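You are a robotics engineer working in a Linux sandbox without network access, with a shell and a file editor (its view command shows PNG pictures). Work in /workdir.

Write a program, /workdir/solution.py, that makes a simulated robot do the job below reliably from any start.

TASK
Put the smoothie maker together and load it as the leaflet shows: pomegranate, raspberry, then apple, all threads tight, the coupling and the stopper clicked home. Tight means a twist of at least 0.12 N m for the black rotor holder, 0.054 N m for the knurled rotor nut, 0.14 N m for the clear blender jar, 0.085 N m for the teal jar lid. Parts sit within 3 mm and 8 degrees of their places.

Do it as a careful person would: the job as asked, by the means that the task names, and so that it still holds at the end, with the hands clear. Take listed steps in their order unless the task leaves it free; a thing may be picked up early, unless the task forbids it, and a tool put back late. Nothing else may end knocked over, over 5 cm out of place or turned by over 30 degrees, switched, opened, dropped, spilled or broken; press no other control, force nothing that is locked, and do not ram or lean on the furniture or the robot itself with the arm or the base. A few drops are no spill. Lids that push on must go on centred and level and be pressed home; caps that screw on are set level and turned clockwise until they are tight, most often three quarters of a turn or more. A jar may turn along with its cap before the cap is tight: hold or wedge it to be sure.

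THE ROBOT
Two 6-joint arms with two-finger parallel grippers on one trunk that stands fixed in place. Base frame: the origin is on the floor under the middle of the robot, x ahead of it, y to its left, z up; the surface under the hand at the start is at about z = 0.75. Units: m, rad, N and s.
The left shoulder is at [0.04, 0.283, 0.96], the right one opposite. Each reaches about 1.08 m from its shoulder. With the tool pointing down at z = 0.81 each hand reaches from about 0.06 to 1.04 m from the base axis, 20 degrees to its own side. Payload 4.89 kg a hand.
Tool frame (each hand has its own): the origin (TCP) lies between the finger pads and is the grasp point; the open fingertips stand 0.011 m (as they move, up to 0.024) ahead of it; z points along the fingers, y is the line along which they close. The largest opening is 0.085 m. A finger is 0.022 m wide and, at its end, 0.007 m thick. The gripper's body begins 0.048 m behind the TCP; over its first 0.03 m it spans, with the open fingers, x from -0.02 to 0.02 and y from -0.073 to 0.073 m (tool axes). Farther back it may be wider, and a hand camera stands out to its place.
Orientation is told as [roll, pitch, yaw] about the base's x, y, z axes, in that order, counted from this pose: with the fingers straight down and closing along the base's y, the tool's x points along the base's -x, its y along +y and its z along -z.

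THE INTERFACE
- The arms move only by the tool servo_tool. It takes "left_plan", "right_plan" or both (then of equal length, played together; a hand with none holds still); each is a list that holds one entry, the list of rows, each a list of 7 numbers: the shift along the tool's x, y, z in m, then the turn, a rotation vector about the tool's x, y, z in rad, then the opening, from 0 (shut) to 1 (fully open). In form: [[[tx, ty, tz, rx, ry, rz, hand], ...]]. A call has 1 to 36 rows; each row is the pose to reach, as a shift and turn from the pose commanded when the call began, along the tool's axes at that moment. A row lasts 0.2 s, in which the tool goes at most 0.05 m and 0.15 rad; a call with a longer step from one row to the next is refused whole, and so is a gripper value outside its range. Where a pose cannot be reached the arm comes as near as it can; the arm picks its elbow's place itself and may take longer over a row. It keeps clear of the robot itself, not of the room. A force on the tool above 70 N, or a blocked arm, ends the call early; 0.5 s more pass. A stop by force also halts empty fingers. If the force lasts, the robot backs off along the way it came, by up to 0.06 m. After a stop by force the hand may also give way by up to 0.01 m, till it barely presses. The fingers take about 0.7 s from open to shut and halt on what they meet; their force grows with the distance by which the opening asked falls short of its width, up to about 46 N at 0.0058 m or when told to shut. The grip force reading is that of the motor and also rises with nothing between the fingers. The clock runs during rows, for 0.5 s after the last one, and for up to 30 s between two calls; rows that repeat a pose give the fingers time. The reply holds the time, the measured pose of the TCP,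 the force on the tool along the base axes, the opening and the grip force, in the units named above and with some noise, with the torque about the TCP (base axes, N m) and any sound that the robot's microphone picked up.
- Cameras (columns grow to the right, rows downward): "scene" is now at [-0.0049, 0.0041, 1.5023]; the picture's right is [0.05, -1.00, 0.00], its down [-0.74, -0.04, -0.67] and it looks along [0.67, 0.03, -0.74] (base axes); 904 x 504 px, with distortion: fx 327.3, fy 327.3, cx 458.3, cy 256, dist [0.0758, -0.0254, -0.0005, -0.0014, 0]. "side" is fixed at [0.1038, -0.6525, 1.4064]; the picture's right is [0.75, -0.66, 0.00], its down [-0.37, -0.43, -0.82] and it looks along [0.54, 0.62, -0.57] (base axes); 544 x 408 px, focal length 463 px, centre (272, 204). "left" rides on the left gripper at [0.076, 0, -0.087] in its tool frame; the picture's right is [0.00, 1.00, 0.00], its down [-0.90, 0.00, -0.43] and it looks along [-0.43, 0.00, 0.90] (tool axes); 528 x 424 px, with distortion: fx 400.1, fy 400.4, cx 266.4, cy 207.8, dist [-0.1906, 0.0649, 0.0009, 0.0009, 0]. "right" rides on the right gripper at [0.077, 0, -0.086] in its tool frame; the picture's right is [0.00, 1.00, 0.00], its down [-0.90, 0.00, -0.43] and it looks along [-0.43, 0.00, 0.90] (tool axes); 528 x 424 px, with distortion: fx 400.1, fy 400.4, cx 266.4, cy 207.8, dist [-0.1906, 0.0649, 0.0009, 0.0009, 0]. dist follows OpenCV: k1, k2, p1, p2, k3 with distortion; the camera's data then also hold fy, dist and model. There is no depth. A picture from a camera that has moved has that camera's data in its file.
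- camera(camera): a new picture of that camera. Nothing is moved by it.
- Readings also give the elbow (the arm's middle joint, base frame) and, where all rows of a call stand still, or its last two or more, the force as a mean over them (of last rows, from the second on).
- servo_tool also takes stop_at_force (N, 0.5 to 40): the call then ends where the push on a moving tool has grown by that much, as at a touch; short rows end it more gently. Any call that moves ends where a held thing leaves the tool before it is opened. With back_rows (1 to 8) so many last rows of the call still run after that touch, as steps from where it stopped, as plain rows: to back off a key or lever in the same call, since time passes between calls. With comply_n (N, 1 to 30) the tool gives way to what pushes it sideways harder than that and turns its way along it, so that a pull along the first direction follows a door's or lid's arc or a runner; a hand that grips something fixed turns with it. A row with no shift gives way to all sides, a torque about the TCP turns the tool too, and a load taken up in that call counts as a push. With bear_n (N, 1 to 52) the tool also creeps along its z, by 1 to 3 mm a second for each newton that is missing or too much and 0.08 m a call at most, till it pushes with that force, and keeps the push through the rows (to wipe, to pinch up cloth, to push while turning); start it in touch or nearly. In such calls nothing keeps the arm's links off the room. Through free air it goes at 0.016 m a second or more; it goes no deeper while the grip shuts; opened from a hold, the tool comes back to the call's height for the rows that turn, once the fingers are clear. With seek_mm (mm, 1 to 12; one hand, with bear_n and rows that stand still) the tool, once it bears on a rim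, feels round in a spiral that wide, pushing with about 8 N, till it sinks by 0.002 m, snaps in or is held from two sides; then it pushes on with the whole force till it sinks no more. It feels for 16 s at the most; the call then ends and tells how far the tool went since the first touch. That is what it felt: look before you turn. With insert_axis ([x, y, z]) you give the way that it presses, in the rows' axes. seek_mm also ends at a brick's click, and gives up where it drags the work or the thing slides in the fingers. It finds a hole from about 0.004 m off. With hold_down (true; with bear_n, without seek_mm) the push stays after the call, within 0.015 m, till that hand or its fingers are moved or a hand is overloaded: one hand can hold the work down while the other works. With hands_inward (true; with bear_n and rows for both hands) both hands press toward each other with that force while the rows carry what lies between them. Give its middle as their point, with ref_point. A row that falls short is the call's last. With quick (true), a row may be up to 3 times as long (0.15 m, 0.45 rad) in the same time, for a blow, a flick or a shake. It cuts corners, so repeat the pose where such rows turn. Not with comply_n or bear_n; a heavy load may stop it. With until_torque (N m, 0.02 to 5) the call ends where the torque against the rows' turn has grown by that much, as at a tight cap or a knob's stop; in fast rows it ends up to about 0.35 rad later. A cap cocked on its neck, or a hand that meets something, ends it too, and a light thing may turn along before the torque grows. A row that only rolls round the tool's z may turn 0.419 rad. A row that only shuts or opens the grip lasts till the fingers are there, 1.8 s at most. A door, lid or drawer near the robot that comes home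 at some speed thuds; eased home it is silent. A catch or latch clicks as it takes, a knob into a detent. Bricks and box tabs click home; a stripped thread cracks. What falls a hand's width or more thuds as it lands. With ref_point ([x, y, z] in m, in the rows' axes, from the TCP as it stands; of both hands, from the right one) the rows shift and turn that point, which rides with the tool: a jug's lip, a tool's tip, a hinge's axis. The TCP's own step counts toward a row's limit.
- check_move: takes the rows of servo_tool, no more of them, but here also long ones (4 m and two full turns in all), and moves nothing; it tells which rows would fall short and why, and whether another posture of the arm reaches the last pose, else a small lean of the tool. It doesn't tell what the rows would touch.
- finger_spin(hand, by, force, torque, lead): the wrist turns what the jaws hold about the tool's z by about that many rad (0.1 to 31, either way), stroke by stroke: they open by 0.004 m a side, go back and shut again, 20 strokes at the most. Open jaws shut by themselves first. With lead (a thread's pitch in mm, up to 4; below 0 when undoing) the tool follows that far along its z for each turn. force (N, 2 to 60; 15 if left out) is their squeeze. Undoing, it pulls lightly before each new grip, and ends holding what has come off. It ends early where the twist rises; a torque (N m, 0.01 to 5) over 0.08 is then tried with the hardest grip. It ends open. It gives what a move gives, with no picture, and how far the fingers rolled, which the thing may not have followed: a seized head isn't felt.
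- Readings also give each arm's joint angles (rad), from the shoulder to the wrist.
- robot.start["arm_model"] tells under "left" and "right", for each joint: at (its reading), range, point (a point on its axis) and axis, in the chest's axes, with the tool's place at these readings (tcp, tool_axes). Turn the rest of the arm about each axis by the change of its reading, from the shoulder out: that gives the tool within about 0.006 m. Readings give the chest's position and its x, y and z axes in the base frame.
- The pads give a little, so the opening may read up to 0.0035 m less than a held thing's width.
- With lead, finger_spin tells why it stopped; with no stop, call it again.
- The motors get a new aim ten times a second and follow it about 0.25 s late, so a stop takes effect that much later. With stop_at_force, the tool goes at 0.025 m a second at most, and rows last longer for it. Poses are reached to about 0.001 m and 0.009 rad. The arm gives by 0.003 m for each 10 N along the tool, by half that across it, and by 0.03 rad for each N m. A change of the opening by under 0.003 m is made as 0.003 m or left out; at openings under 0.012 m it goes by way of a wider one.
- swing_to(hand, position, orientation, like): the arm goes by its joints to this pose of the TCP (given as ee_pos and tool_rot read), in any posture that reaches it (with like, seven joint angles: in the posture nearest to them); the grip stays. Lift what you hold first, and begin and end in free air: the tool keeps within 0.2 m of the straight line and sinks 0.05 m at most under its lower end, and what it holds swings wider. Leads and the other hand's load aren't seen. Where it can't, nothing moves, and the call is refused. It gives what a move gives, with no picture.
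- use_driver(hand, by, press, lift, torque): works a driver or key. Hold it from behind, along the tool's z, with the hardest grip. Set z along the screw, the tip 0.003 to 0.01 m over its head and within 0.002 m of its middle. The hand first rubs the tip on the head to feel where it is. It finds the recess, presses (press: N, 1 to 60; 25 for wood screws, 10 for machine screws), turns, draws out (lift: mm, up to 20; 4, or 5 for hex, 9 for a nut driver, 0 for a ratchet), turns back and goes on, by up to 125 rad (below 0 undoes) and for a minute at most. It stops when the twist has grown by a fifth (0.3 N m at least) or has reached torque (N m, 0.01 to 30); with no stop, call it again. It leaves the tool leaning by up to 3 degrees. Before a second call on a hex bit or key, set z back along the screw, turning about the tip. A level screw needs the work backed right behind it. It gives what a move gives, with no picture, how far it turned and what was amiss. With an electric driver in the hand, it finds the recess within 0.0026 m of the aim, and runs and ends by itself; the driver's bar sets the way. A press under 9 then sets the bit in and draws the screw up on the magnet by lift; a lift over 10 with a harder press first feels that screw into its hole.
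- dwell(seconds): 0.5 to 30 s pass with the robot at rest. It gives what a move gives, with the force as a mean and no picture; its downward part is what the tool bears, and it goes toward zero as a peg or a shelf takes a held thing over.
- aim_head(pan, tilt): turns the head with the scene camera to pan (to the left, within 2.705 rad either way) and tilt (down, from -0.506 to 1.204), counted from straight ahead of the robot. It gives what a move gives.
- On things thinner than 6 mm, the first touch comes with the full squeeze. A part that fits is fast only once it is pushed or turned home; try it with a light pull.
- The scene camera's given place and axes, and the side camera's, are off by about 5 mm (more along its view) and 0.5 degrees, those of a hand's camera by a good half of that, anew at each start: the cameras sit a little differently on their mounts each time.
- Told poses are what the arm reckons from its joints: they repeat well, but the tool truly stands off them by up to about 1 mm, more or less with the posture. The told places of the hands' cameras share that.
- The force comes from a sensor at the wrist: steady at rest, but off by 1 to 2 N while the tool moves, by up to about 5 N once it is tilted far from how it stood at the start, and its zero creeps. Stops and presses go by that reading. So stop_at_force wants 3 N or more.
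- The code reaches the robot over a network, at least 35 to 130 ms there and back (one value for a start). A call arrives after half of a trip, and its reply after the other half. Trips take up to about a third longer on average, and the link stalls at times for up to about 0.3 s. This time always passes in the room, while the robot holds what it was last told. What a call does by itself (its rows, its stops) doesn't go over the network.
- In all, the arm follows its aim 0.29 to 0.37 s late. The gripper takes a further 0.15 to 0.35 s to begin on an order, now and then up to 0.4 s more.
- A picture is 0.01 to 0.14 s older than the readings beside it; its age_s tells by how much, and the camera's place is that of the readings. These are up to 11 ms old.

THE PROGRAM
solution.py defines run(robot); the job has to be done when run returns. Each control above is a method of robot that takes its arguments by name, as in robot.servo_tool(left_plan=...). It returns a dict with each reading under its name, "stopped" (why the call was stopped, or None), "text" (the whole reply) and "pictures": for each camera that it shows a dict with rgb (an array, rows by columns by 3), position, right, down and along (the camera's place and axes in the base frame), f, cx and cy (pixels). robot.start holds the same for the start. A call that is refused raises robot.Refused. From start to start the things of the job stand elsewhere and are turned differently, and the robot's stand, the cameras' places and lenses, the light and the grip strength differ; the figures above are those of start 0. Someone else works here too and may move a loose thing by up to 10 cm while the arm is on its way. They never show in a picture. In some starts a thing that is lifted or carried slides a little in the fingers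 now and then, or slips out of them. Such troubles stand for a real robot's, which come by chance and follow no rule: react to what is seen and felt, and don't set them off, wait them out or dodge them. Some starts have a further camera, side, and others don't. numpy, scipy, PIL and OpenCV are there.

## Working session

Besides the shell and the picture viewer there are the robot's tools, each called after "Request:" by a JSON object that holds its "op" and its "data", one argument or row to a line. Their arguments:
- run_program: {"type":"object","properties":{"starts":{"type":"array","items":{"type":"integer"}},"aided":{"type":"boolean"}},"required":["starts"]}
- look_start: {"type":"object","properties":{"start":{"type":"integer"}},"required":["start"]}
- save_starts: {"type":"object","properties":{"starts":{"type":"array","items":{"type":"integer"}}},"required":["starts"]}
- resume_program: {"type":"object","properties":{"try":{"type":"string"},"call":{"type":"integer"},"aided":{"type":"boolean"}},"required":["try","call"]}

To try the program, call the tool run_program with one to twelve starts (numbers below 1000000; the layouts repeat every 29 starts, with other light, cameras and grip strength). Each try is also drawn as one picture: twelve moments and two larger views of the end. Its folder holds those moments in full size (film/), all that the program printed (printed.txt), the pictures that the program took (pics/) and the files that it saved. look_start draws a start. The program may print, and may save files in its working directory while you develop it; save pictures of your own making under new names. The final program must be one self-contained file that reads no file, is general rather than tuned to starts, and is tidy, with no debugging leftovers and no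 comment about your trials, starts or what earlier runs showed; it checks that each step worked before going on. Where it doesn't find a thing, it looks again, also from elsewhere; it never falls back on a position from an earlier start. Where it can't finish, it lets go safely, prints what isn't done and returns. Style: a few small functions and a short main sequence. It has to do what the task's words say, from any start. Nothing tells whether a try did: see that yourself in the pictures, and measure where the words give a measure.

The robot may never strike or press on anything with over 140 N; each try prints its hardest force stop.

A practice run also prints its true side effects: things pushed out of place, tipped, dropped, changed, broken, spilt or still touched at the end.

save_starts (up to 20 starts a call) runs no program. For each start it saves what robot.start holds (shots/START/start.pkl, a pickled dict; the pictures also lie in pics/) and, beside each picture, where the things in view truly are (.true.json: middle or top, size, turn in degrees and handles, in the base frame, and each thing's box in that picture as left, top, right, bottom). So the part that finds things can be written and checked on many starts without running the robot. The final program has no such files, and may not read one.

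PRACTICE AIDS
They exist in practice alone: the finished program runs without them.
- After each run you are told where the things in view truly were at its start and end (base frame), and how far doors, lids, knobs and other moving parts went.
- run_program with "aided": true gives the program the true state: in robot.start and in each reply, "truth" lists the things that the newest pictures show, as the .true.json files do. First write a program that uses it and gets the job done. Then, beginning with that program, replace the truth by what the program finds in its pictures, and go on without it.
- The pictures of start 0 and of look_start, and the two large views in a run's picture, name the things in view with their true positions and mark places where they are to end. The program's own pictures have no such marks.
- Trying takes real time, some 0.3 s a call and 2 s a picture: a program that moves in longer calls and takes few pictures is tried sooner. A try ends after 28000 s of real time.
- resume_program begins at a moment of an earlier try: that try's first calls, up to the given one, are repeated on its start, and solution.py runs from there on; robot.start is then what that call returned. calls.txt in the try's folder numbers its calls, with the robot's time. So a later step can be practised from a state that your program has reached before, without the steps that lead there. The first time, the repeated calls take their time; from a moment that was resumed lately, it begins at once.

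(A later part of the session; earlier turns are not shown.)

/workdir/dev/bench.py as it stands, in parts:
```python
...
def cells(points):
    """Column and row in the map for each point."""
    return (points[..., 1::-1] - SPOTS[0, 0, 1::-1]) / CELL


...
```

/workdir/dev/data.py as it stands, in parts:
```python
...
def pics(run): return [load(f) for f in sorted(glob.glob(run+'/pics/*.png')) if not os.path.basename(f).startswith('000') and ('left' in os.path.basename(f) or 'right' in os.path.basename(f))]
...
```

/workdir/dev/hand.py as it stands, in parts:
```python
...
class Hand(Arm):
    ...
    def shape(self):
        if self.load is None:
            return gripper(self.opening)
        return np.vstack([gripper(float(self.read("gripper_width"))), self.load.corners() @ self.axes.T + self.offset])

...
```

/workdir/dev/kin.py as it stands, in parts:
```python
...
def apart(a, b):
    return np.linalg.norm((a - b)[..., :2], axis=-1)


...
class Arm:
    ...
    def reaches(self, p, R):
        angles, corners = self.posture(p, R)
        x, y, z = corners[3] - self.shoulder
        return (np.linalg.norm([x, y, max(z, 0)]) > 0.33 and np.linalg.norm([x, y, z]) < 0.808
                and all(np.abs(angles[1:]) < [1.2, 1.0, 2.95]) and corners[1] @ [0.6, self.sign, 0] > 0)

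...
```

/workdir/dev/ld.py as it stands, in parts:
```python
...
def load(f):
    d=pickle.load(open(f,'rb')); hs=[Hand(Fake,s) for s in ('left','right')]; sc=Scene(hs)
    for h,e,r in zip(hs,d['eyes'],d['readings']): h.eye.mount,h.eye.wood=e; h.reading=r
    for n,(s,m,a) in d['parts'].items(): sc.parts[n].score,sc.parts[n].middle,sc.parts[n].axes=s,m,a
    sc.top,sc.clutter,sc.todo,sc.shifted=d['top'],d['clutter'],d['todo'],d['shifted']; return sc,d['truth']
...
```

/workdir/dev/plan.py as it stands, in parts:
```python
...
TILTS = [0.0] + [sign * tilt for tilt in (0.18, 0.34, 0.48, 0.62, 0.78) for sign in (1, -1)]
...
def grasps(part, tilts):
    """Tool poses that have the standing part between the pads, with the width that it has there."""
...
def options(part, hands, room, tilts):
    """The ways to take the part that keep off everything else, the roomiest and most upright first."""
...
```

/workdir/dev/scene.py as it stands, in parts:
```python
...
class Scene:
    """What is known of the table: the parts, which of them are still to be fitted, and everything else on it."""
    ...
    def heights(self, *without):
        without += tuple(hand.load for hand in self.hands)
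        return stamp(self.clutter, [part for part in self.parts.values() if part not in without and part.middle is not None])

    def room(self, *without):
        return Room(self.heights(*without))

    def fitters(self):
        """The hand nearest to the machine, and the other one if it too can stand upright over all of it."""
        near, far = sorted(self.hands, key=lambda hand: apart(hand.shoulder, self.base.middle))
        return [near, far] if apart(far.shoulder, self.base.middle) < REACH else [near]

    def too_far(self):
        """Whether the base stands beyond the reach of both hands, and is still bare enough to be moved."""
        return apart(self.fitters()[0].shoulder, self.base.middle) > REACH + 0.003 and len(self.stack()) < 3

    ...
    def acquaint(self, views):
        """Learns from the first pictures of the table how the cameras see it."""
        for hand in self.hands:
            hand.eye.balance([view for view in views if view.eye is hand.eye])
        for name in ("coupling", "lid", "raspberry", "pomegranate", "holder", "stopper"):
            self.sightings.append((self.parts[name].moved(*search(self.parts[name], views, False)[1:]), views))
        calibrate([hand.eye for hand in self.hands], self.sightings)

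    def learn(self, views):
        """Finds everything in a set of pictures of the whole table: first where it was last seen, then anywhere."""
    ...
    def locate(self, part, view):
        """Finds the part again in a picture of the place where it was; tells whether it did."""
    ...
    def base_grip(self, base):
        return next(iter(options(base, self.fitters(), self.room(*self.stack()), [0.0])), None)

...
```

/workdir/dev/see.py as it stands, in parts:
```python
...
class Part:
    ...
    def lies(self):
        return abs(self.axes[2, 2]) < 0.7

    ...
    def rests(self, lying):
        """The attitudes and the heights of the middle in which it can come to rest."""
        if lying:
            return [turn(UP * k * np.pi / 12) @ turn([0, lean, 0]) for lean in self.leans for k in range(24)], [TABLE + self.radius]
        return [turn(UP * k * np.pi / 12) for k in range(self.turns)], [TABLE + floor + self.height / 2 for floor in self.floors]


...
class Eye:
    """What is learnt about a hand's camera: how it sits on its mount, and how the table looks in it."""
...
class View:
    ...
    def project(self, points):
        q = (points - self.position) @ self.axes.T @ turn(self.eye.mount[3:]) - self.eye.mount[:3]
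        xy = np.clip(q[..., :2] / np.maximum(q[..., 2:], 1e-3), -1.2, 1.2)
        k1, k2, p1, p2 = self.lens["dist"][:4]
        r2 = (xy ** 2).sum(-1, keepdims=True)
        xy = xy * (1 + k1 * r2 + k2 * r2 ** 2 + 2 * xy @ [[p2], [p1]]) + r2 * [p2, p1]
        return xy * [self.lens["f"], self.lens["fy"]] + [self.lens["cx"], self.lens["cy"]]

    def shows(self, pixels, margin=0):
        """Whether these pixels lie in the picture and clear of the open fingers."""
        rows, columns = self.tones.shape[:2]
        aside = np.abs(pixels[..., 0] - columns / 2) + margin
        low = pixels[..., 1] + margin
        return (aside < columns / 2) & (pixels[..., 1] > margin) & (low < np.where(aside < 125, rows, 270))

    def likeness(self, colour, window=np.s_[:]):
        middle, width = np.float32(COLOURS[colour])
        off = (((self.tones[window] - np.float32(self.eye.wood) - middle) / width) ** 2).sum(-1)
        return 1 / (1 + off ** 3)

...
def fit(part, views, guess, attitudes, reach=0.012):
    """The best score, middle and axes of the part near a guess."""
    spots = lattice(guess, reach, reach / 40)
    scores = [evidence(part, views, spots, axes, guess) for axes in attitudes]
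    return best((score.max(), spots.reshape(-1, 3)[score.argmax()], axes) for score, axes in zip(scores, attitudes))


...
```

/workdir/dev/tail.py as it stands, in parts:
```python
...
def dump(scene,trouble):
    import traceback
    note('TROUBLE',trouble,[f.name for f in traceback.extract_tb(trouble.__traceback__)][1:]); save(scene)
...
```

View /workdir/runs/065_start107/film.png

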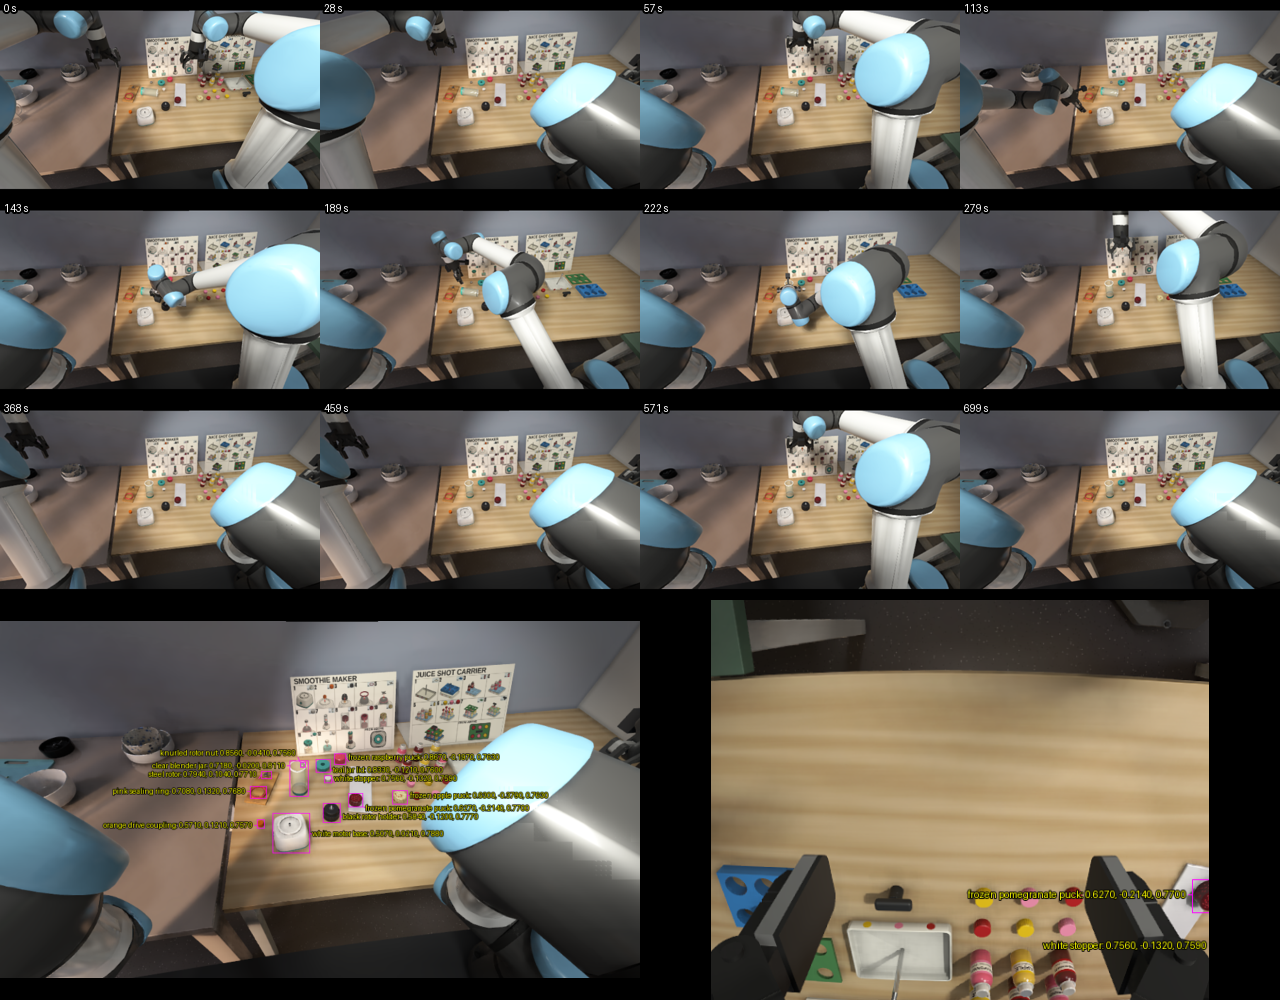

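```bash
cd /workdir; cat dev/t20.py; cat dev/sim.py; ls runs/065_start107/pics/*.png | xargs -n1 basename | tr '\n' ' '
```

```text
import sys,glob,os,pickle; sys.path.insert(0,'/workdir/dev')
import builtins; builtins.note=lambda *a:None; builtins.err=builtins.tilt=builtins.mm=lambda *a:""
from data import *
from ld import *
def getrun(d):
    f=sorted(glob.glob(f'/workdir/runs/{d}/scene*.pkl'),key=lambda f:int(f.split('scene')[-1][:-4]))[0]; sc,T=load(f); H={h.side:h for h in sc.hands}
    P=sorted(pics('/workdir/runs/'+d),key=lambda x:int(x['file'].split('/')[-1].split('_')[0]))
    return sc,T,[View(x,H[x['side']].eye) for x in P]
if __name__=='__main__':
    sc,T,V=getrun(sys.argv[1]); V=V[:16]; p=sc.parts['nut']; tiles=[]
    for g in (np.array(T['nut']['centre']),p.middle):
        print(fit(p,V,g,[np.eye(3)])[:2]); row=[]
        for v in V:
            px=v.project(g)
            if v.shows(px,8):
                print('%.2f'%fit(p,[v],g,[np.eye(3)],.004)[0],end=' '); x,y=np.int32(px)
                row.append(cv2.resize(np.pad(v.lens['rgb'],((30,30),(30,30),(0,0)))[y:y+60,x:x+60,::-1],None,fx=2.5,fy=2.5))
        tiles.append(np.hstack((row+[row[0]*0]*8)[:8])); print()
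    cv2.imwrite('/workdir/v/a.png',np.vstack(tiles))
# offline planning stress test: python3 sim.py MODE SEED layouts...
import sys,time,traceback; sys.path.insert(0,'/workdir/dev')
import builtins; builtins.note=builtins.held=builtins.done=lambda *a:None; builtins.err=builtins.tilt=builtins.mm=lambda *a:np.zeros(3)
class G: hold=set()
builtins.G=G
from ld import *
import job as J, scene as S, hand as H
rng=np.random.default_rng(int(sys.argv[2]))
def setpose(h,p,R):
    h.reading={h.side+'_ee_pos':p,h.side+'_tool_rot':Rotation.from_matrix(R@DOWN.T).as_euler('xyz'),h.side+'_gripper_width':h.w,h.side+'_wrist_torque':np.zeros(3),h.side+'_ft_force':np.zeros(3),'stopped':None,'text':''}
def rows(h,rows,**o):
    p,R=h.pose(); r=np.array(rows[-1]); h.w=max(h.opening,FITS[CUR[0].name].width-.001 if h.opening==0 else 0)
    setpose(h,p+R@r[:3]+rng.normal(0,.0002,3),R@turn(r[3:]+rng.normal(0,.002,3)))
Arm.rows=rows; Hand.snap=lambda h:None; Hand.slid=lambda h:False
def take_up(h,part,p):
    p,R=np.append(p[:2],h.pose()[0][2]),h.pose()[1]; h.load,h.offset,h.axes=part,R.T@(part.middle-p),R.T@part.axes
Hand.take_up=take_up
def touch(h,p,force=4):
    down=h.load is not None and p[2]<h.pose()[0][2]-.01
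    h.line(p+UP*down*(.012+rng.uniform(-.004,.002)),step=.04); return down
Hand.touch=touch
CUR=[None]; LOG=[]
def locate(sc,part,view): sc.place(part,part.middle+rng.normal(0,.0007,3)*[1,1,0],part.axes)
Scene.locate=locate
def examine(sc,part,view): part.fallen=part.lies()
Scene.examine=examine
J.fit=lambda part,views,g,a,r=0:(1,g,a[0])
_take=J.take
def take(part,plan,lift=.02):
    CUR[0]=part; LOG.append('%s:%s%.0f/%d'%(part.name[:4],plan.hand.side[0],np.degrees(np.arcsin(np.hypot(*plan.R[:2,2]))),plan.margin) if plan.put or part.name=='base' else '.'); _take(part,plan,lift)
J.take=take
def free_spot(sc,part,around,reach):
    space=ndimage.distance_transform_edt(sc.top&(sc.heights(part)==0))*CELL
    for _ in range(400):
        a=rng.uniform(0,6.28); q=around+np.array([np.cos(a),np.sin(a),0])*reach*rng.uniform(.2,1)
        if beneath(space,q)>(max(part.radius,part.height/2) if part.lies() else part.radius)*(1.3 if part.name=='base' else 1)+.004: return q
    return part.middle
def trial(f,mode):
    sc,_=load(f); LOG.clear()
    for h in sc.hands: h.w=.085; setpose(h,*h.rest)
    for p in sc.parts.values(): p.middle=p.middle+rng.normal(0,.0005,3)*[1,1,0]
    k=rng.integers(11); victim=sc.parts[ORDER[k]] if mode!='b' else sc.base; what=''
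    def ready(): J.draw_nearer(sc); J.make_room(sc,sc.loose())
    try:
        ready()
        for i,part in enumerate(sc.loose()):
            if i==k and mode in 'mfb':
                if mode=='f':
                    u=rng.uniform(); victim.fallen=True
                    if u<.5 and victim.leans: victim.axes=turn(UP*rng.uniform(0,6.28))@turn([0,np.pi/2,0])
                    elif u<.7 and victim.name in FACES: victim.axes=victim.axes@OVER
                    victim.middle=np.append(free_spot(sc,victim,sc.base.middle+(victim.middle-sc.base.middle)*rng.uniform(),.1)[:2],TABLE+(victim.radius if victim.lies() else victim.height/2))
                else: victim.middle=np.append(free_spot(sc,victim,victim.middle,.1)[:2],victim.middle[2])
                sc.settle(); LOG.append('[%s %s %s]'%(victim.name[:4],'SLI'[int(victim.lies())+2*(victim.axes[2,2]<-.7)],victim.middle[:2].round(2)))
                if mode=='f':
                    for h in sc.hands: J.withdraw(sc,h)
                    ready()
            hand=J.fetch(sc,part); p,R=J.aim(sc,hand,part); hand.go(p+UP*sc.clearance(part),R); hand.go(p+UP*FITS[part.name].rest,R)
            if not all(hand.reaches(p+UP*z,hand.plumb(p,r)) for z in (FITS[part.name].rest,sc.clearance(part)) for r in STROKE): LOG.append('!far')
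            J.let_go(hand,sc.seat(part)); sc.todo.remove(part.name)
        return True
    except Trouble as e:
        LOG.append('FAIL %s %s'%(e,[x.name for x in traceback.extract_tb(e.__traceback__)][1:])); pickle.dump(sc,open('/tmp/fail_%s_%s_%s.pkl'%(f.split('/')[-1][:-4],mode,sys.argv[2]),'wb'))
if __name__=='__main__':
    import glob
    for f in [f'/workdir/lay/{a}.pkl' for a in sys.argv[3:]] or sorted(glob.glob('/workdir/lay/*.pkl')):
        t=time.time(); ok=trial(f,sys.argv[1]); print(f.split('/')[-1][:-4],'%.0fs'%(time.time()-t),' '.join(LOG).replace('. ','.'),flush=True)
000_left.png 000_right.png 000_scene.png 000_side.png 010_left.png 013_left.png 015_left.png 019_left.png 021_left.png 023_left.png 026_left.png 028_left.png 032_right.png 035_right.png 037_right.png 040_right.png 042_right.png 044_right.png 046_right.png 049_right.png 057_left.png 061_left.png 065_left.png 073_right.png 076_right.png 080_right.png 086_right.png 091_right.png 096_right.png 101_right.png 106_right.png 125_left.png 127_left.png 129_left.png 132_left.png 135_left.png 137_left.png 139_left.png 141_left.png 143_left.png 146_left.png 148_left.png 152_right.png 154_right.png 157_right.png 159_right.png 161_right.png 163_right.png 165_right.png 167_right.png 170_right.png 172_right.png 174_right.png 184_left.png 186_left.png 188_left.png 192_left.png 194_left.png 196_left.png 198_left.png 200_left.png 202_left.png 205_left.png 207_left.png 210_right.png 212_right.png 214_right.png 217_right.png 219_right.png 221_right.png 223_right.png 225_right.png 227_right.png 229_right.png 231_right.png 242_left.png 244_left.png 246_left.png 249_left.png 251_left.png 253_left.png 255_left.png 257_left.png 259_left.png 262_left.png 264_left.png 267_right.png 269_right.png 271_right.png 273_right.png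 275_right.png 277_right.png 280_right.png 282_right.png 284_right.png 286_right.png 288_right.png 298_left.png 300_left.png 302_left.png 305_left.png 307_left.png 309_left.png 311_left.png 314_left.png 316_left.png 318_left.png 320_left.png 323_right.png 325_right.png 327_right.png 330_right.png 332_right.png 334_right.png 336_right.png 338_right.png 340_right.png 342_right.png 344_right.png 354_left.png 356_left.png 358_left.png 361_left.png 363_left.png 365_left.png 367_left.png 369_left.png 371_left.png 374_left.png 376_left.png 379_right.png 381_right.png 383_right.png 385_right.png 387_right.png 389_right.png 391_right.png 393_right.png 395_right.png 398_right.png 400_right.png 
```

```bash
cd /workdir; cat dev/ld.py; sed -n 1,40p dev/data.py; cat > dev/t22.py <<'EOF'
# rebuild a scene from the pictures of a final-build run
import sys,pickle; sys.path.insert(0,'/workdir/dev')
import builtins; builtins.note=lambda *a:None; builtins.err=builtins.tilt=builtins.mm=lambda *a:""
from data import *
from ld import *
def rebuild(d,surveys):
    sc,_=load('/workdir/lay/0.pkl'); sc=Scene(sc.hands); H={h.side:h for h in sc.hands}
    for h in sc.hands: h.eye=Eye()
    P=sorted(pics('/workdir/runs/'+d),key=lambda x:int(x['file'].split('/')[-1].split('_')[0]))
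    P=[x for x in P if not x['file'].split('/')[-1].startswith('000')]
    num=lambda x:int(x['file'].split('/')[-1].split('_')[0])
    V=[View(x,H[x['side']].eye) for x in P]
    sc.acquaint(V[:16]); sc.learn(V[:16])
    for a,b in surveys: sc.learn([v for v,x in zip(V,P) if a<=num(x)<=b])
    return sc,V,P
def draw(sc,f='/workdir/v/a.png'):
    h=sc.heights(); im=np.dstack([np.uint8(np.clip(h*2500,0,255))]*3); im[...,0]|=np.uint8(sc.top*70)
    im=cv2.resize(im[::-1,::-1],None,fx=1.5,fy=1.5,interpolation=0)
    for p in sc.parts.values():
        if p.middle is not None:
            c,r=cells(p.middle); cv2.putText(im,p.name[:4],(int((h.shape[1]-c)*1.5),int((h.shape[0]-r)*1.5)),0,.4,(0,255,255))
    cv2.imwrite(f,im[100:-150,200:-200])
if __name__=='__main__':
    sc,V,P=rebuild(sys.argv[1],[tuple(map(int,a.split('-'))) for a in sys.argv[2:]])
    for p in sc.parts.values(): print(p.name,'%.2f'%p.score,p.middle.round(3),p.lies())
    pickle.dump(sc,open('/tmp/re.pkl','wb')); draw(sc)
EOF
ls lay; python3 dev/t22.py 065_start107 125-174
```

```text
import sys,pickle,types,importlib.util
sys.path.insert(0,'/workdir/dev')
from job import *
import builtins,scene as _s,job as _j
class Fake:
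    start={}
def load(f):
    d=pickle.load(open(f,'rb')); hs=[Hand(Fake,s) for s in ('left','right')]; sc=Scene(hs)
    for h,e,r in zip(hs,d['eyes'],d['readings']): h.eye.mount,h.eye.wood=e; h.reading=r
    for n,(s,m,a) in d['parts'].items(): sc.parts[n].score,sc.parts[n].middle,sc.parts[n].axes=s,m,a
    sc.top,sc.clutter,sc.todo,sc.shifted=d['top'],d['clutter'],d['todo'],d['shifted']; return sc,d['truth']
def draw(sc,f='/workdir/v/b.png'):
    H=sc.heights(); im=cv2.applyColorMap(np.uint8(np.clip(H/0.12,0,1)**0.5*255),cv2.COLORMAP_JET); im[~sc.top]//=2
    cv2.imwrite(f,cv2.resize(im[130:520,130:670][::-1,::-1],None,fx=1.6,fy=1.6,interpolation=0))
import json,glob,cv2,numpy as np,pickle,os,re
KEY={'base':'motor base','ring':'sealing ring','rotor':'steel rotor','pomegranate':'pomegranate puck','raspberry':'raspberry puck','apple':'apple puck','coupling':'coupling','holder':'holder','nut':'rotor nut','jar':'blender jar','lid':'jar lid','stopper':'stopper','plate':'white plate','board':'drying board'}
def load(f):
    d=json.load(open(f[:-4]+'.json')); d['rgb']=cv2.imread(f)[:,:,::-1].copy(); d['side']='left' if 'left' in os.path.basename(f) else 'right'; d['file']=f; return d
def pics(run): return [load(f) for f in sorted(glob.glob(run+'/pics/*.png')) if not os.path.basename(f).startswith('000') and ('left' in os.path.basename(f) or 'right' in os.path.basename(f))]
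def things(start):
    T={}
    for f in glob.glob(f'/workdir/shots/{start%29}/pics/*.true.json'):
        d=json.load(open(f)); d=d if isinstance(d,list) else d['things']
        for t in d: T[(t['name'],tuple(t['centre']))]=t
    return list(T.values())
def truth(start):
    return {k:t for t in things(start) for k,n in KEY.items() if n in t['name']}
def proj(d,P):
    q=(P-np.array(d['position']))@np.array([d['right'],d['down'],d['along']]).T
    x,y=q[:,0]/q[:,2],q[:,1]/q[:,2]; r=x*x+y*y; k=d['dist']; s=1+k[0]*r+k[1]*r*r
    return np.c_[d['cx']+d['f']*(x*s+2*k[2]*x*y+k[3]*(r+2*x*x)), d['cy']+d['fy']*(y*s+k[2]*(r+2*y*y)+2*k[3]*x*y)]
0.pkl
1.pkl
10.pkl
11.pkl
12.pkl
14.pkl
16.pkl
19.pkl
2.pkl
20.pkl
21.pkl
23.pkl
24.pkl
26.pkl
28.pkl
3.pkl
4.pkl
5.pkl
6.pkl
7.pkl
8.pkl
9.pkl
base 0.52 [0.506 0.021 0.788] False
coupling 0.58 [0.572 0.121 0.757] False
holder 0.41 [ 0.586 -0.12   0.778] False
ring 0.40 [0.707 0.131 0.768] False
rotor 0.17 [ 0.925 -0.521  0.755] False
nut 0.46 [ 0.856 -0.041  0.756] False
jar 0.51 [ 0.718 -0.02   0.811] False
pomegranate 0.54 [ 0.628 -0.214  0.77 ] False
raspberry 0.68 [ 0.868 -0.197  0.763] False
apple 0.45 [ 0.629 -0.377  0.763] False
lid 0.66 [ 0.833 -0.12   0.76 ] False
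stopper 0.60 [ 0.756 -0.131  0.759] False
plate 0.61 [ 0.699 -0.249  0.754] False
board 0.00 [ 0.778 -0.242  0.754] False
```

```bash
cd /workdir; cat > dev/t23.py <<'EOF'
import sys; sys.path.insert(0,'/workdir/dev')
from t22 import *
sc,V,P=rebuild('065_start107',[])
p=sc.parts['rotor']; g=np.array([0.794,0.104,0.771]); print(fit(p,V[:16],g,p.rests(False)[0])[:2], [h.eye.wood for h in sc.hands])
rows=[[],[],[]]
for v in V[:16]:
    px=v.project(g)
    if v.shows(px,8):
        print('%.2f'%fit(p,[v],g,p.rests(False)[0],.004)[0],end=' '); x,y=np.int32(px)
        crop=lambda im:cv2.resize(np.pad(im,((40,40),(40,40),(0,0)))[y:y+80,x:x+80],None,fx=2.5,fy=2.5)
        rows[0].append(crop(v.lens['rgb'][...,::-1]))
        for k,c in ((1,'steel'),(2,'timber')): rows[k].append(crop(np.dstack([np.uint8(v.likeness(c)*255)]*3)))
        print((v.tones[y-1:y+2,x-1:x+2].mean((0,1))-v.eye.wood).round(2))
cv2.imwrite('/workdir/v/a.png',np.vstack([np.hstack(r) for r in rows]))
EOF
python3 dev/t23.py
```

```text
(np.float64(0.14468702104161768), array([0.7949, 0.1058, 0.771 ])) [array([4.8962536 , 0.02750453, 0.25649405], dtype=float32), array([5.0614285e+00, 8.0785155e-04, 2.7313852e-01], dtype=float32)]
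0.13 [-1.05  0.06 -0.16]
0.25 [-0.82 -0.01 -0.19]
0.36 [-0.23 -0.04 -0.2 ]
0.13 [-0.97 -0.01 -0.14]
0.14 [-1.09 -0.   -0.23]
0.20 [-1.5   0.04 -0.15]
```

View /workdir/v/a.png

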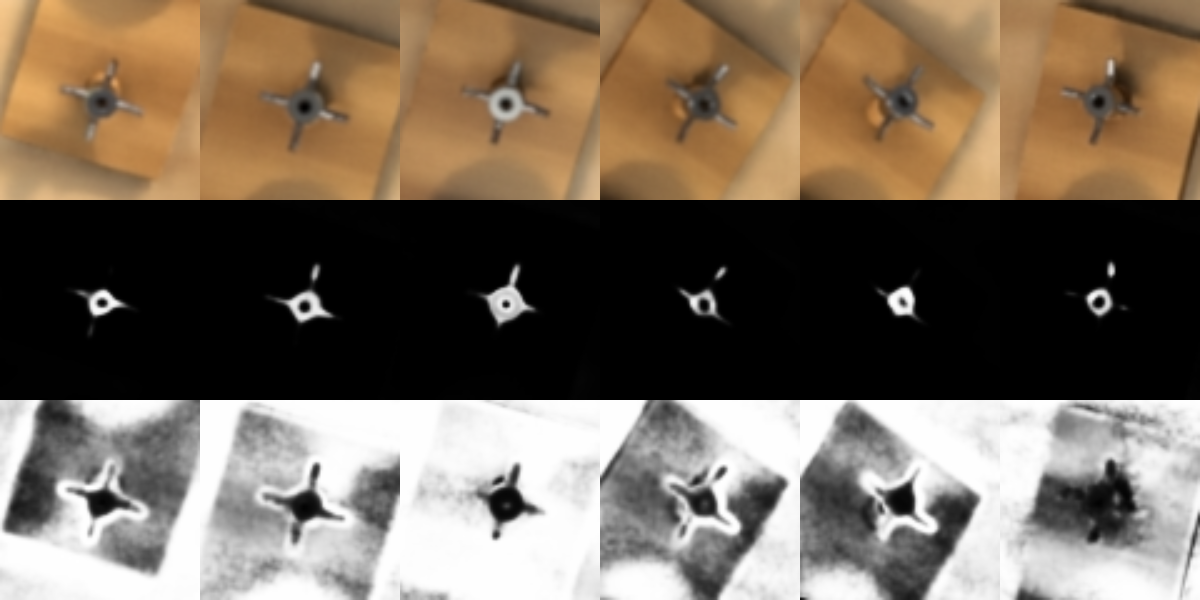

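View /workdir/runs/065_start109/film.png

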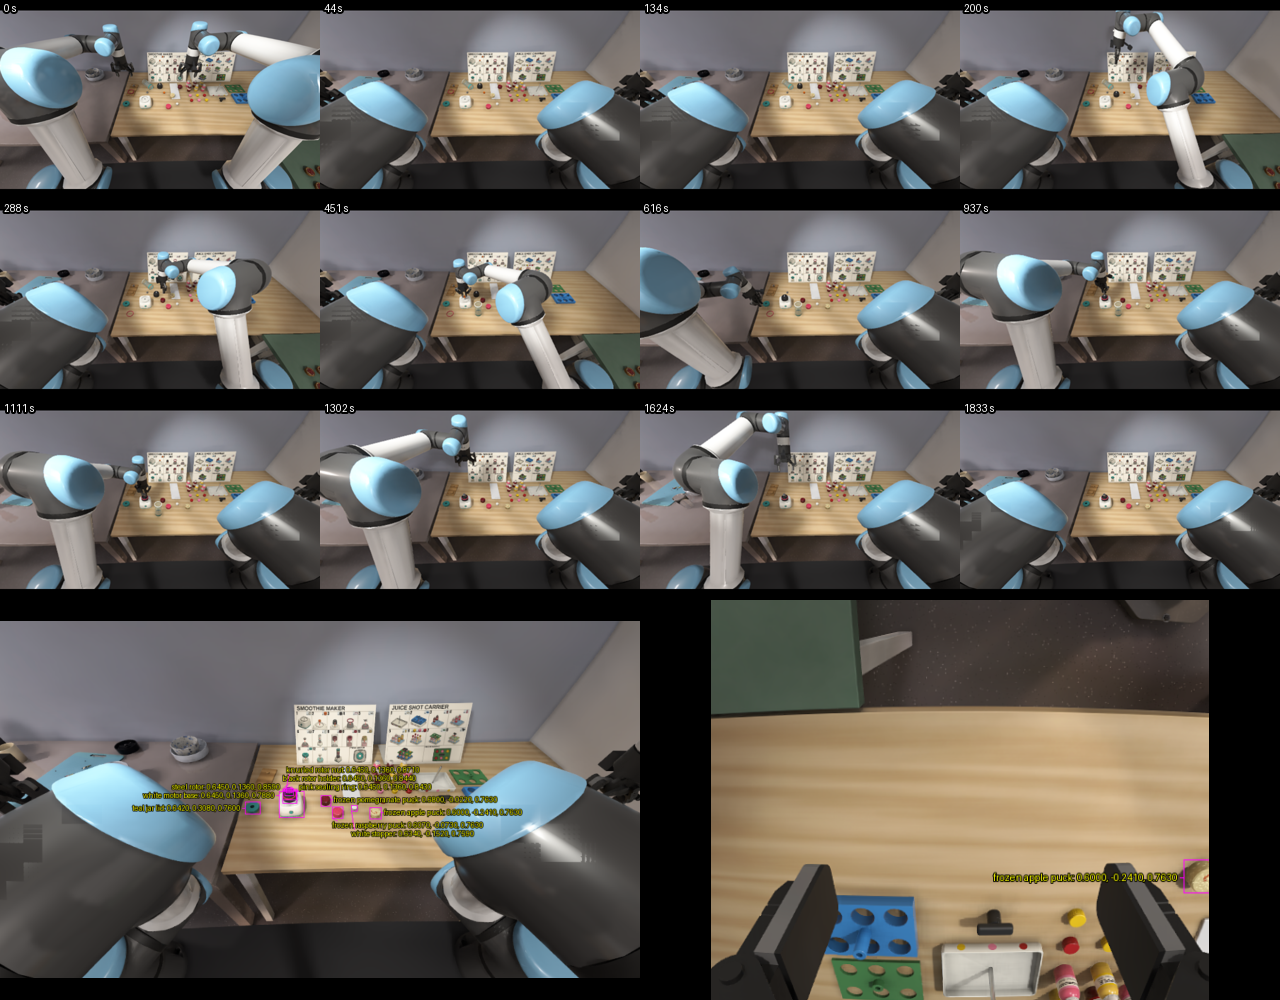

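```bash
cd /workdir; ls runs/065_start109/pics/*.png | xargs -n1 basename | tr '\n' ' ' | sed 's/.png//g; s/_left/L/g; s/_right/R/g'; echo; ls runs/065_start109/film; echo;  ls runs/065_start111/pics/*.png | xargs -n1 basename | tr '\n' ' ' | sed 's/.png//g; s/_left/L/g; s/_right/R/g'
```

```text
000L 000R 000_scene 000_side 010L 013L 015L 019L 021L 023L 026L 028L 032R 035R 037R 040R 042R 044R 047R 049R 056L 060L 064L 072R 075R 079R 085R 090R 094R 110L 114L 119L 135R 139R 144R 157R 161R 166R 181L 186L 190L 207R 211R 216R 229R 233R 237R 242R 245R 285L 290L 294L 299L 301L 350L 355L 359L 364L 366L 421L 426L 430L 435L 437L 457L 460L 464L 468L 473L 475L 492L 494L 496L 499L 501L 503L 505L 507L 510L 512L 514L 518R 520R 522R 524R 526R 528R 530R 532R 534R 537R 539R 544L 548L 552L 557L 559L 700L 704L 708L 722L 724L 726L 730L 732L 734L 736L 738L 740L 742L 744L 747R 749R 751R 753R 755R 757R 759R 761R 763R 765R 767R 777L 779L 781L 784L 786L 788L 790L 792L 794L 796L 798L 801R 803R 805R 807R 809R 811R 813R 815R 817R 820R 822R 831L 833L 835L 838L 840L 842L 844L 846L 848L 850L 852L 856R 858R 860R 862R 864R 866R 868R 870R 872R 874R 876R 885L 887L 890L 893L 895L 897L 899L 901L 903L 905L 907L 910R 912R 914R 916R 918R 920R 922R 924R 926R 928R 930R 940L 942L 944L 947L 949L 951L 953L 955L 957L 959L 961L 964R 966R 968R 970R 972R 974R 976R 978R 980R 982R 984R 
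00_0s.png
01_44s.png
02_134s.png
03_200s.png
04_288s.png
05_451s.png
06_616s.png
07_937s.png
08_1111s.png
09_1302s.png
10_1624s.png
11_1833s.png

000L 000R 000_scene 000_side 010L 013L 015L 019L 021L 023L 026L 028L 032R 035R 037R 040R 042R 044R 046R 049R 056L 060L 064L 072R 075R 079R 085R 094L 098L 1000R 1002R 1004R 1006R 1008R 1010R 1012R 1014R 1018L 1022L 1026L 103L 116L 121L 125L 139L 143L 148L 161L 166L 170L 183L 188L 192L 197L 200L 237L 242L 246L 251L 253L 270L 272L 274L 277L 279L 281L 283L 286L 288L 290L 292L 295R 297R 299R 302R 304R 306R 308R 310R 312R 314R 316R 322L 326L 330L 335L 337L 392L 396L 400L 405L 407L 454L 458L 463L 468L 470L 489L 492L 497L 501L 506L 508L 650L 654L 658L 674L 676L 678L 682L 684L 686L 688L 690L 692L 694L 696L 699R 701R 703R 705R 707R 709R 711R 713R 715R 717R 719R 724L 728L 732L 748L 750L 752L 755L 757L 759L 761L 763L 766L 768L 770L 773R 775R 777R 779R 781R 783R 785R 787R 789R 791R 793R 797L 802L 806L 822L 824L 826L 829L 831L 833L 835L 837L 839L 841L 843L 847R 849R 851R 853R 855R 857R 859R 861R 863R 865R 867R 871L 875L 879L 896L 898L 900L 903L 905L 907L 909L 911L 913L 915L 917L 920R 922R 924R 926R 928R 930R 932R 934R 936R 938R 940R 945L 949L 953L 969L 971L 973L 976L 978L 980L 982L 984L 986L 989L 991L 994R 996R 998R 
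```

```bash
cd /workdir; awk '$1>=655 && $1<=680' runs/065_start109/calls.txt | tr '\n' ';'; echo; python3 - <<'EOF'
import json,cv2,numpy as np
ims=[]
for n in ('700','704','708','722','724','726'):
    f=f'runs/065_start109/pics/{n}_left'; d=json.load(open(f+'.json')); print(n,np.round(d['position'],3)); ims.append(cv2.resize(cv2.imread(f+'.png'),None,fx=.7,fy=.7))
cv2.imwrite('v/a.png',np.vstack([np.hstack(ims[:3]),np.hstack(ims[3:])]))
for n in ('650','654','658','674','724','728','732','748'):
    f=f'runs/065_start111/pics/{n}_left'; d=json.load(open(f+'.json')); print(n,np.round(d['position'],3))
for n in ('197','200','251','253','335','337','405','407','468','470','489','506','508'):
    f=f'runs/065_start111/pics/{n}_left'; d=json.load(open(f+'.json')); print(n,np.round(d['position'],3))
EOF
```

```text
655 1266.6 s camera;656 1268.0 s servo_tool;657 1269.6 s servo_tool;658 1270.2 s servo_tool;659 1271.8 s servo_tool;660 1273.1 s servo_tool;661 1274.2 s servo_tool;662 1281.0 s servo_tool;663 1282.1 s servo_tool;664 1283.0 s servo_tool;665 1284.0 s servo_tool;666 1284.9 s servo_tool;667 1286.8 s servo_tool;668 1291.4 s servo_tool;669 1291.5 s camera;670 1293.6 s servo_tool;671 1293.7 s camera;672 1295.6 s servo_tool;673 1295.7 s camera;674 1302.4 s servo_tool;675 1303.5 s servo_tool;676 1303.6 s camera;677 1305.4 s servo_tool;678 1305.5 s camera;679 1307.3 s servo_tool;680 1307.4 s camera;
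700 [0.541 0.021 1.05 ]
704 [ 0.497 -0.042  1.002]
708 [ 0.497 -0.043  0.952]
722 [0.46  0.309 1.198]
724 [0.46 0.1  1.2 ]
726 [0.621 0.101 1.199]
650 [0.639 0.24  1.05 ]
654 [0.629 0.165 1.002]
658 [0.629 0.164 0.952]
674 [0.46  0.309 1.198]
724 [0.641 0.239 1.051]
728 [0.626 0.164 1.002]
732 [0.628 0.164 0.952]
748 [0.46  0.31  1.199]
197 [ 0.907 -0.021  1.022]
200 [ 0.924 -0.037  0.959]
251 [0.892 0.    1.027]
253 [ 0.923 -0.037  0.967]
335 [0.89  0.    1.025]
337 [ 0.924 -0.037  0.969]
405 [0.893 0.    1.067]
407 [ 0.905 -0.052  1.   ]
468 [ 0.895 -0.     1.042]
470 [ 0.923 -0.034  1.002]
489 [0.875 0.022 1.071]
506 [0.894 0.    1.041]
508 [ 0.922 -0.034  1.003]
```

View /workdir/v/a.png

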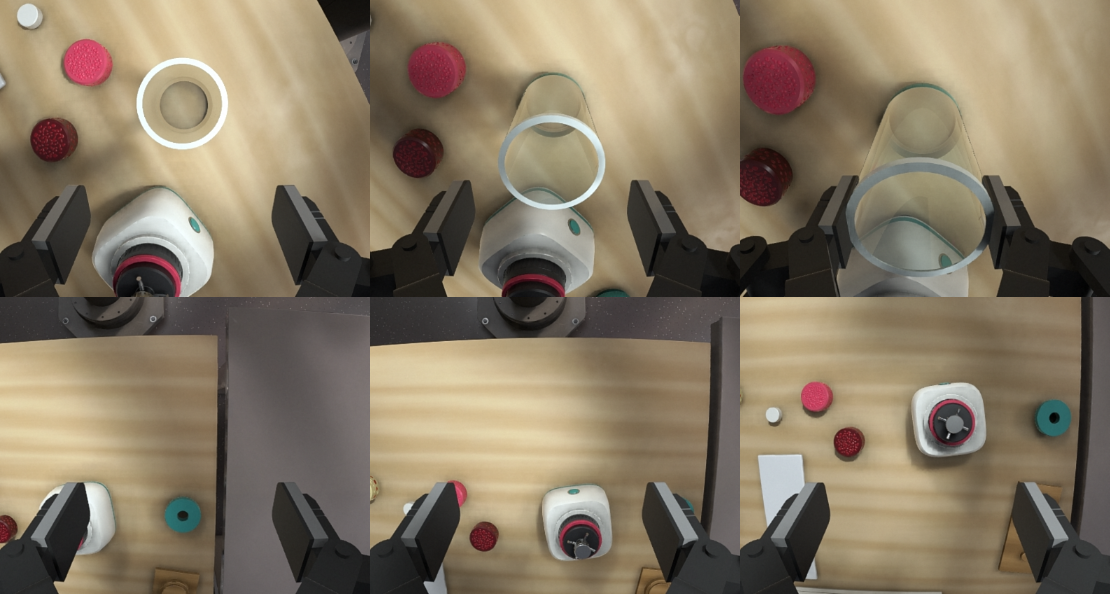

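```bash
cd /workdir; cat > dev/t23.py <<'EOF'
import sys; sys.path.insert(0,'/workdir/dev')
from t22 import *
sc,V,P=rebuild('065_start111',[])
for p in sc.parts.values(): print(p.name,'%.2f'%p.score,p.middle.round(3),p.lies())
b=sc.base; print(sc.base_grip(b) is not None)
print(sc.locate(b,V[22]),b.middle,sc.too_far(),sc.base_grip(b))
for h in sc.hands:
  for t in TILTS:
    o=options(b,[h],sc.room(b),[t]); print(h.side,t,sum(h.reaches(p,R) for p,R,w in grasps(b,[t])),len(o),[x.margin for x in o][:3])
pickle.dump(sc,open('/tmp/s111.pkl','wb')); cv2.imwrite('/workdir/v/a.png',V[22].lens['rgb'][...,::-1])
EOF
python3 dev/t23.py; grep -n "draw_nearer\|drawn\|weight" -r runs/06*/notes.txt | cut -c1-200 | head
```

```text
base 0.69 [ 0.82  -0.008  0.788] False
coupling 0.51 [0.97  0.231 0.757] False
holder 0.50 [0.968 0.298 0.778] False
ring 0.44 [0.768 0.221 0.768] False
rotor 0.41 [0.856 0.2   0.771] False
nut 0.52 [ 0.723 -0.005  0.756] False
jar 0.48 [0.635 0.232 0.779] True
pomegranate 0.49 [ 0.592 -0.105  0.763] False
raspberry 0.67 [0.849 0.11  0.763] False
apple 0.48 [ 0.648 -0.021  0.763] False
lid 0.65 [0.654 0.088 0.76 ] False
stopper 0.62 [ 0.713 -0.063  0.759] False
plate 0.74 [ 0.799 -0.13   0.754] False
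board 0.00 [0.812 0.21  0.754] False
True
True [0.8682 0.0215 0.788 ] True Plan(hand=<hand.Hand object at 0x7fcd8370d6a0>, p=array([0.8682    , 0.0215    , 0.82943333]), R=array([[-0.3725909, -0.9279957,  0.       ],
       [-0.9279957,  0.3725909,  0.       ],
       [ 0.       ,  0.       , -1.       ]]), width=0.075, margin=4, put=None)
left 0.0 22 22 [4, 4, 4]
left 0.18 12 11 [4, 4, 4]
left -0.18 13 12 [4, 4, 4]
left 0.34 12 11 [4, 4, 4]
left -0.34 13 12 [4, 4, 4]
left 0.48 11 11 [4, 4, 4]
left -0.48 12 12 [4, 4, 4]
left 0.62 10 10 [4, 4, 4]
left -0.62 12 12 [4, 4, 4]
left 0.78 10 9 [4, 4, 4]
left -0.78 12 11 [4, 4, 4]
right 0.0 0 0 []
right 0.18 9 8 [4, 4, 4]
right -0.18 10 9 [4, 4, 4]
right 0.34 10 9 [4, 4, 4]
right -0.34 11 10 [4, 4, 4]
right 0.48 10 10 [4, 4, 4]
right -0.48 11 11 [4, 4, 4]
right 0.62 10 10 [4, 4, 4]
right -0.62 11 11 [4, 4, 4]
right 0.78 9 9 [4, 4, 4]
right -0.78 11 11 [4, 4, 4]
runs/061_start5/notes.txt:6:[77 t182 p25] weight [1.2,0.1,-12.8] [-0.0,-0.3,17.2]
runs/061_start5/notes.txt:7:[82 t188 p26] drawn [0.8247,-0.0622,0.788] 0.844 e[-1.3,0.8,0.0]
```

View /workdir/v/a.png

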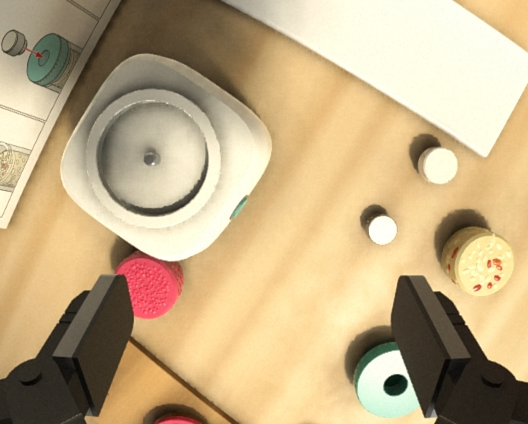

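```bash
cd /workdir; python3 - <<'EOF'
import json,cv2,numpy as np
ims=[]
for n in ('085_right','094_left','098_left','103_left','116_left','121_left','139_left','161_left','183_left','197_left'):
    f=f'runs/065_start111/pics/{n}'; d=json.load(open(f+'.json')); print(n,np.round(d['position'],3))
EOF
cat > dev/t23.py <<'EOF'
import sys; sys.path.insert(0,'/workdir/dev')
from t22 import *
sc=pickle.load(open('/tmp/s111.pkl','rb')); b=sc.base
for q in ([.8682,.0215],[.873,.023],[.876,.023],[.88,.023]):
    b.middle[:2]=q; print(q,[(h.side,round(apart(h.shoulder,b.middle),3)) for h in sc.fitters()],sc.base_grip(b) is not None,[len(options(b,[sc.hands[0]],sc.room(b),[t])) for t in TILTS])
EOF
python3 dev/t23.py
```

```text
085_right [ 0.819 -0.008  1.028]
094_left [0.97  0.231 0.995]
098_left [0.982 0.184 0.924]
103_left [0.985 0.177 0.875]
116_left [0.968 0.297 1.017]
121_left [0.981 0.25  0.928]
139_left [0.768 0.221 1.008]
161_left [0.636 0.231 1.018]
183_left [0.74  0.119 0.996]
197_left [ 0.907 -0.021  1.022]
[0.8682, 0.0215] [('left', np.float64(0.901))] True [22, 11, 12, 11, 12, 11, 12, 10, 12, 9, 11]
[0.873, 0.023] [('left', np.float64(0.905))] False [0, 11, 12, 11, 12, 10, 12, 9, 11, 9, 11]
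[0.876, 0.023] [('left', np.float64(0.907))] False [0, 9, 11, 10, 11, 9, 11, 9, 11, 9, 11]
[0.88, 0.023] [('left', np.float64(0.911))] False [0, 9, 11, 9, 11, 9, 11, 9, 11, 9, 11]
```

```bash
cd /workdir; grep -h "MOVED base" runs/0[456]*/notes.txt | awk -F'[][,]' '{d=sqrt($4*$4+$5*$5); if(d>15) print}' | cut -c1-150; cat dev/t21.py; nproc; free -g | head -2; for d in runs/0[2-6]*; do echo -n "$(basename $d):$(ls $d/pics 2>/dev/null | grep -c png) "; done
```

```text
from t20 import *
for d in sys.argv[1:]:
    sc,T,V=getrun(d); V=V[:16]; T=truth(int(d.split('start')[1])); out=''
    for n,p in sc.parts.items():
        if n in T: p.middle=np.array(T[n]['centre'])
    for n in ('stopper','nut','rotor'):
        p=sc.parts[n]; others=[sc.parts[k] for k in PLAINEST[:PLAINEST.index(n)]]+[p,sc.plate]
        t=fit(p,V,p.middle,p.rests(False)[0])[0]; b=search(p,V,False,others); w=min(fit(p,[v],p.middle,p.rests(False)[0],.005)[0] for v in V if v.shows(v.project(p.middle),25))
        out+=' %s %.2f/%.2f(%.2f,%.2f) w%.2f'%(n[:3],t,b[0],*b[1][:2],w)
    print(d[9:],out,flush=True)
2
               total        used        free      shared  buff/cache   available
Mem:               3           0           3           0           0           3
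020_start0:21 021_start0:21 022_start0:7 023_start0:28 024_start0:25 025_start0:26 026_start11:17 026_start14:17 026_start19:17 026_start21:17 026_start23:17 026_start26:17 026_start28:17 026_start3:17 026_start4:17 026_start5:17 026_start7:17 026_start8:17 027_start29:20 027_start30:20 027_start31:20 027_start32:20 027_start33:20 027_start34:20 027_start35:20 027_start36:20 027_start37:20 027_start38:20 027_start39:20 027_start40:20 028_start0:38 029_start0:35 029_start3:38 029_start7:32 030_start0:11 031_start0:12 032_start0:22 033_start0:9 033_start10:9 034_start0:55 035_start0:13 035_start10:13 035_start13:13 036_start0:28 036_start3:28 036_start7:30 037_start0:39 037_start3:41 037_start7:34 038_start0:7 039_start0:11 039_start10:21 040_start0:8 040_start10:14 041_start0:32 041_start10:19 042_start0:41 042_start10:43 043_start0:75 043_start3:75 043_start7:66 044_start0:55 044_start10:68 044_start3:55 044_start7:72 045_start0:117 045_start1:46 045_start10:73 045_start12:66 045_start3:75 045_start6:70 045_start7:105 045_start9:152 046_start3:5 047_start3:3 048_start3:4 049_start3:23 050_start3:7 051_start3:13 052_start3:7 053_start3:4 054_start1:110 054_start10:120 054_start12:124 054_start14:113 054_start2:305 054_start23:107 054_start24:117 054_start28:308 054_start4:250 054_start6:150 055_start14:8 056_start14:18 057_start14:71 058_start14:46 059_start11:126 059_start2:126 059_start28:142 059_start4:145 059_start7:122 059_start9:120 060_start16:195 060_start20:92 060_start3:69 060_start7:135 061_start13:112 061_start15:129 061_start16:146 061_start17:125 061_start18:97 061_start19:155 061_start21:110 061_start22:220 061_start25:113 061_start27:101 061_start5:113 061_start8:163 062_start25:125 063_start18:184 063_start27:134 064_start18:424 064_start27:274 065_start100:103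 065_start101:133 065_start102:102 065_start103:157 065_start104:97 065_start105:94 065_start106:157 065_start107:141 065_start108:100 065_start109:210 065_start110:117 065_start111:220 
```

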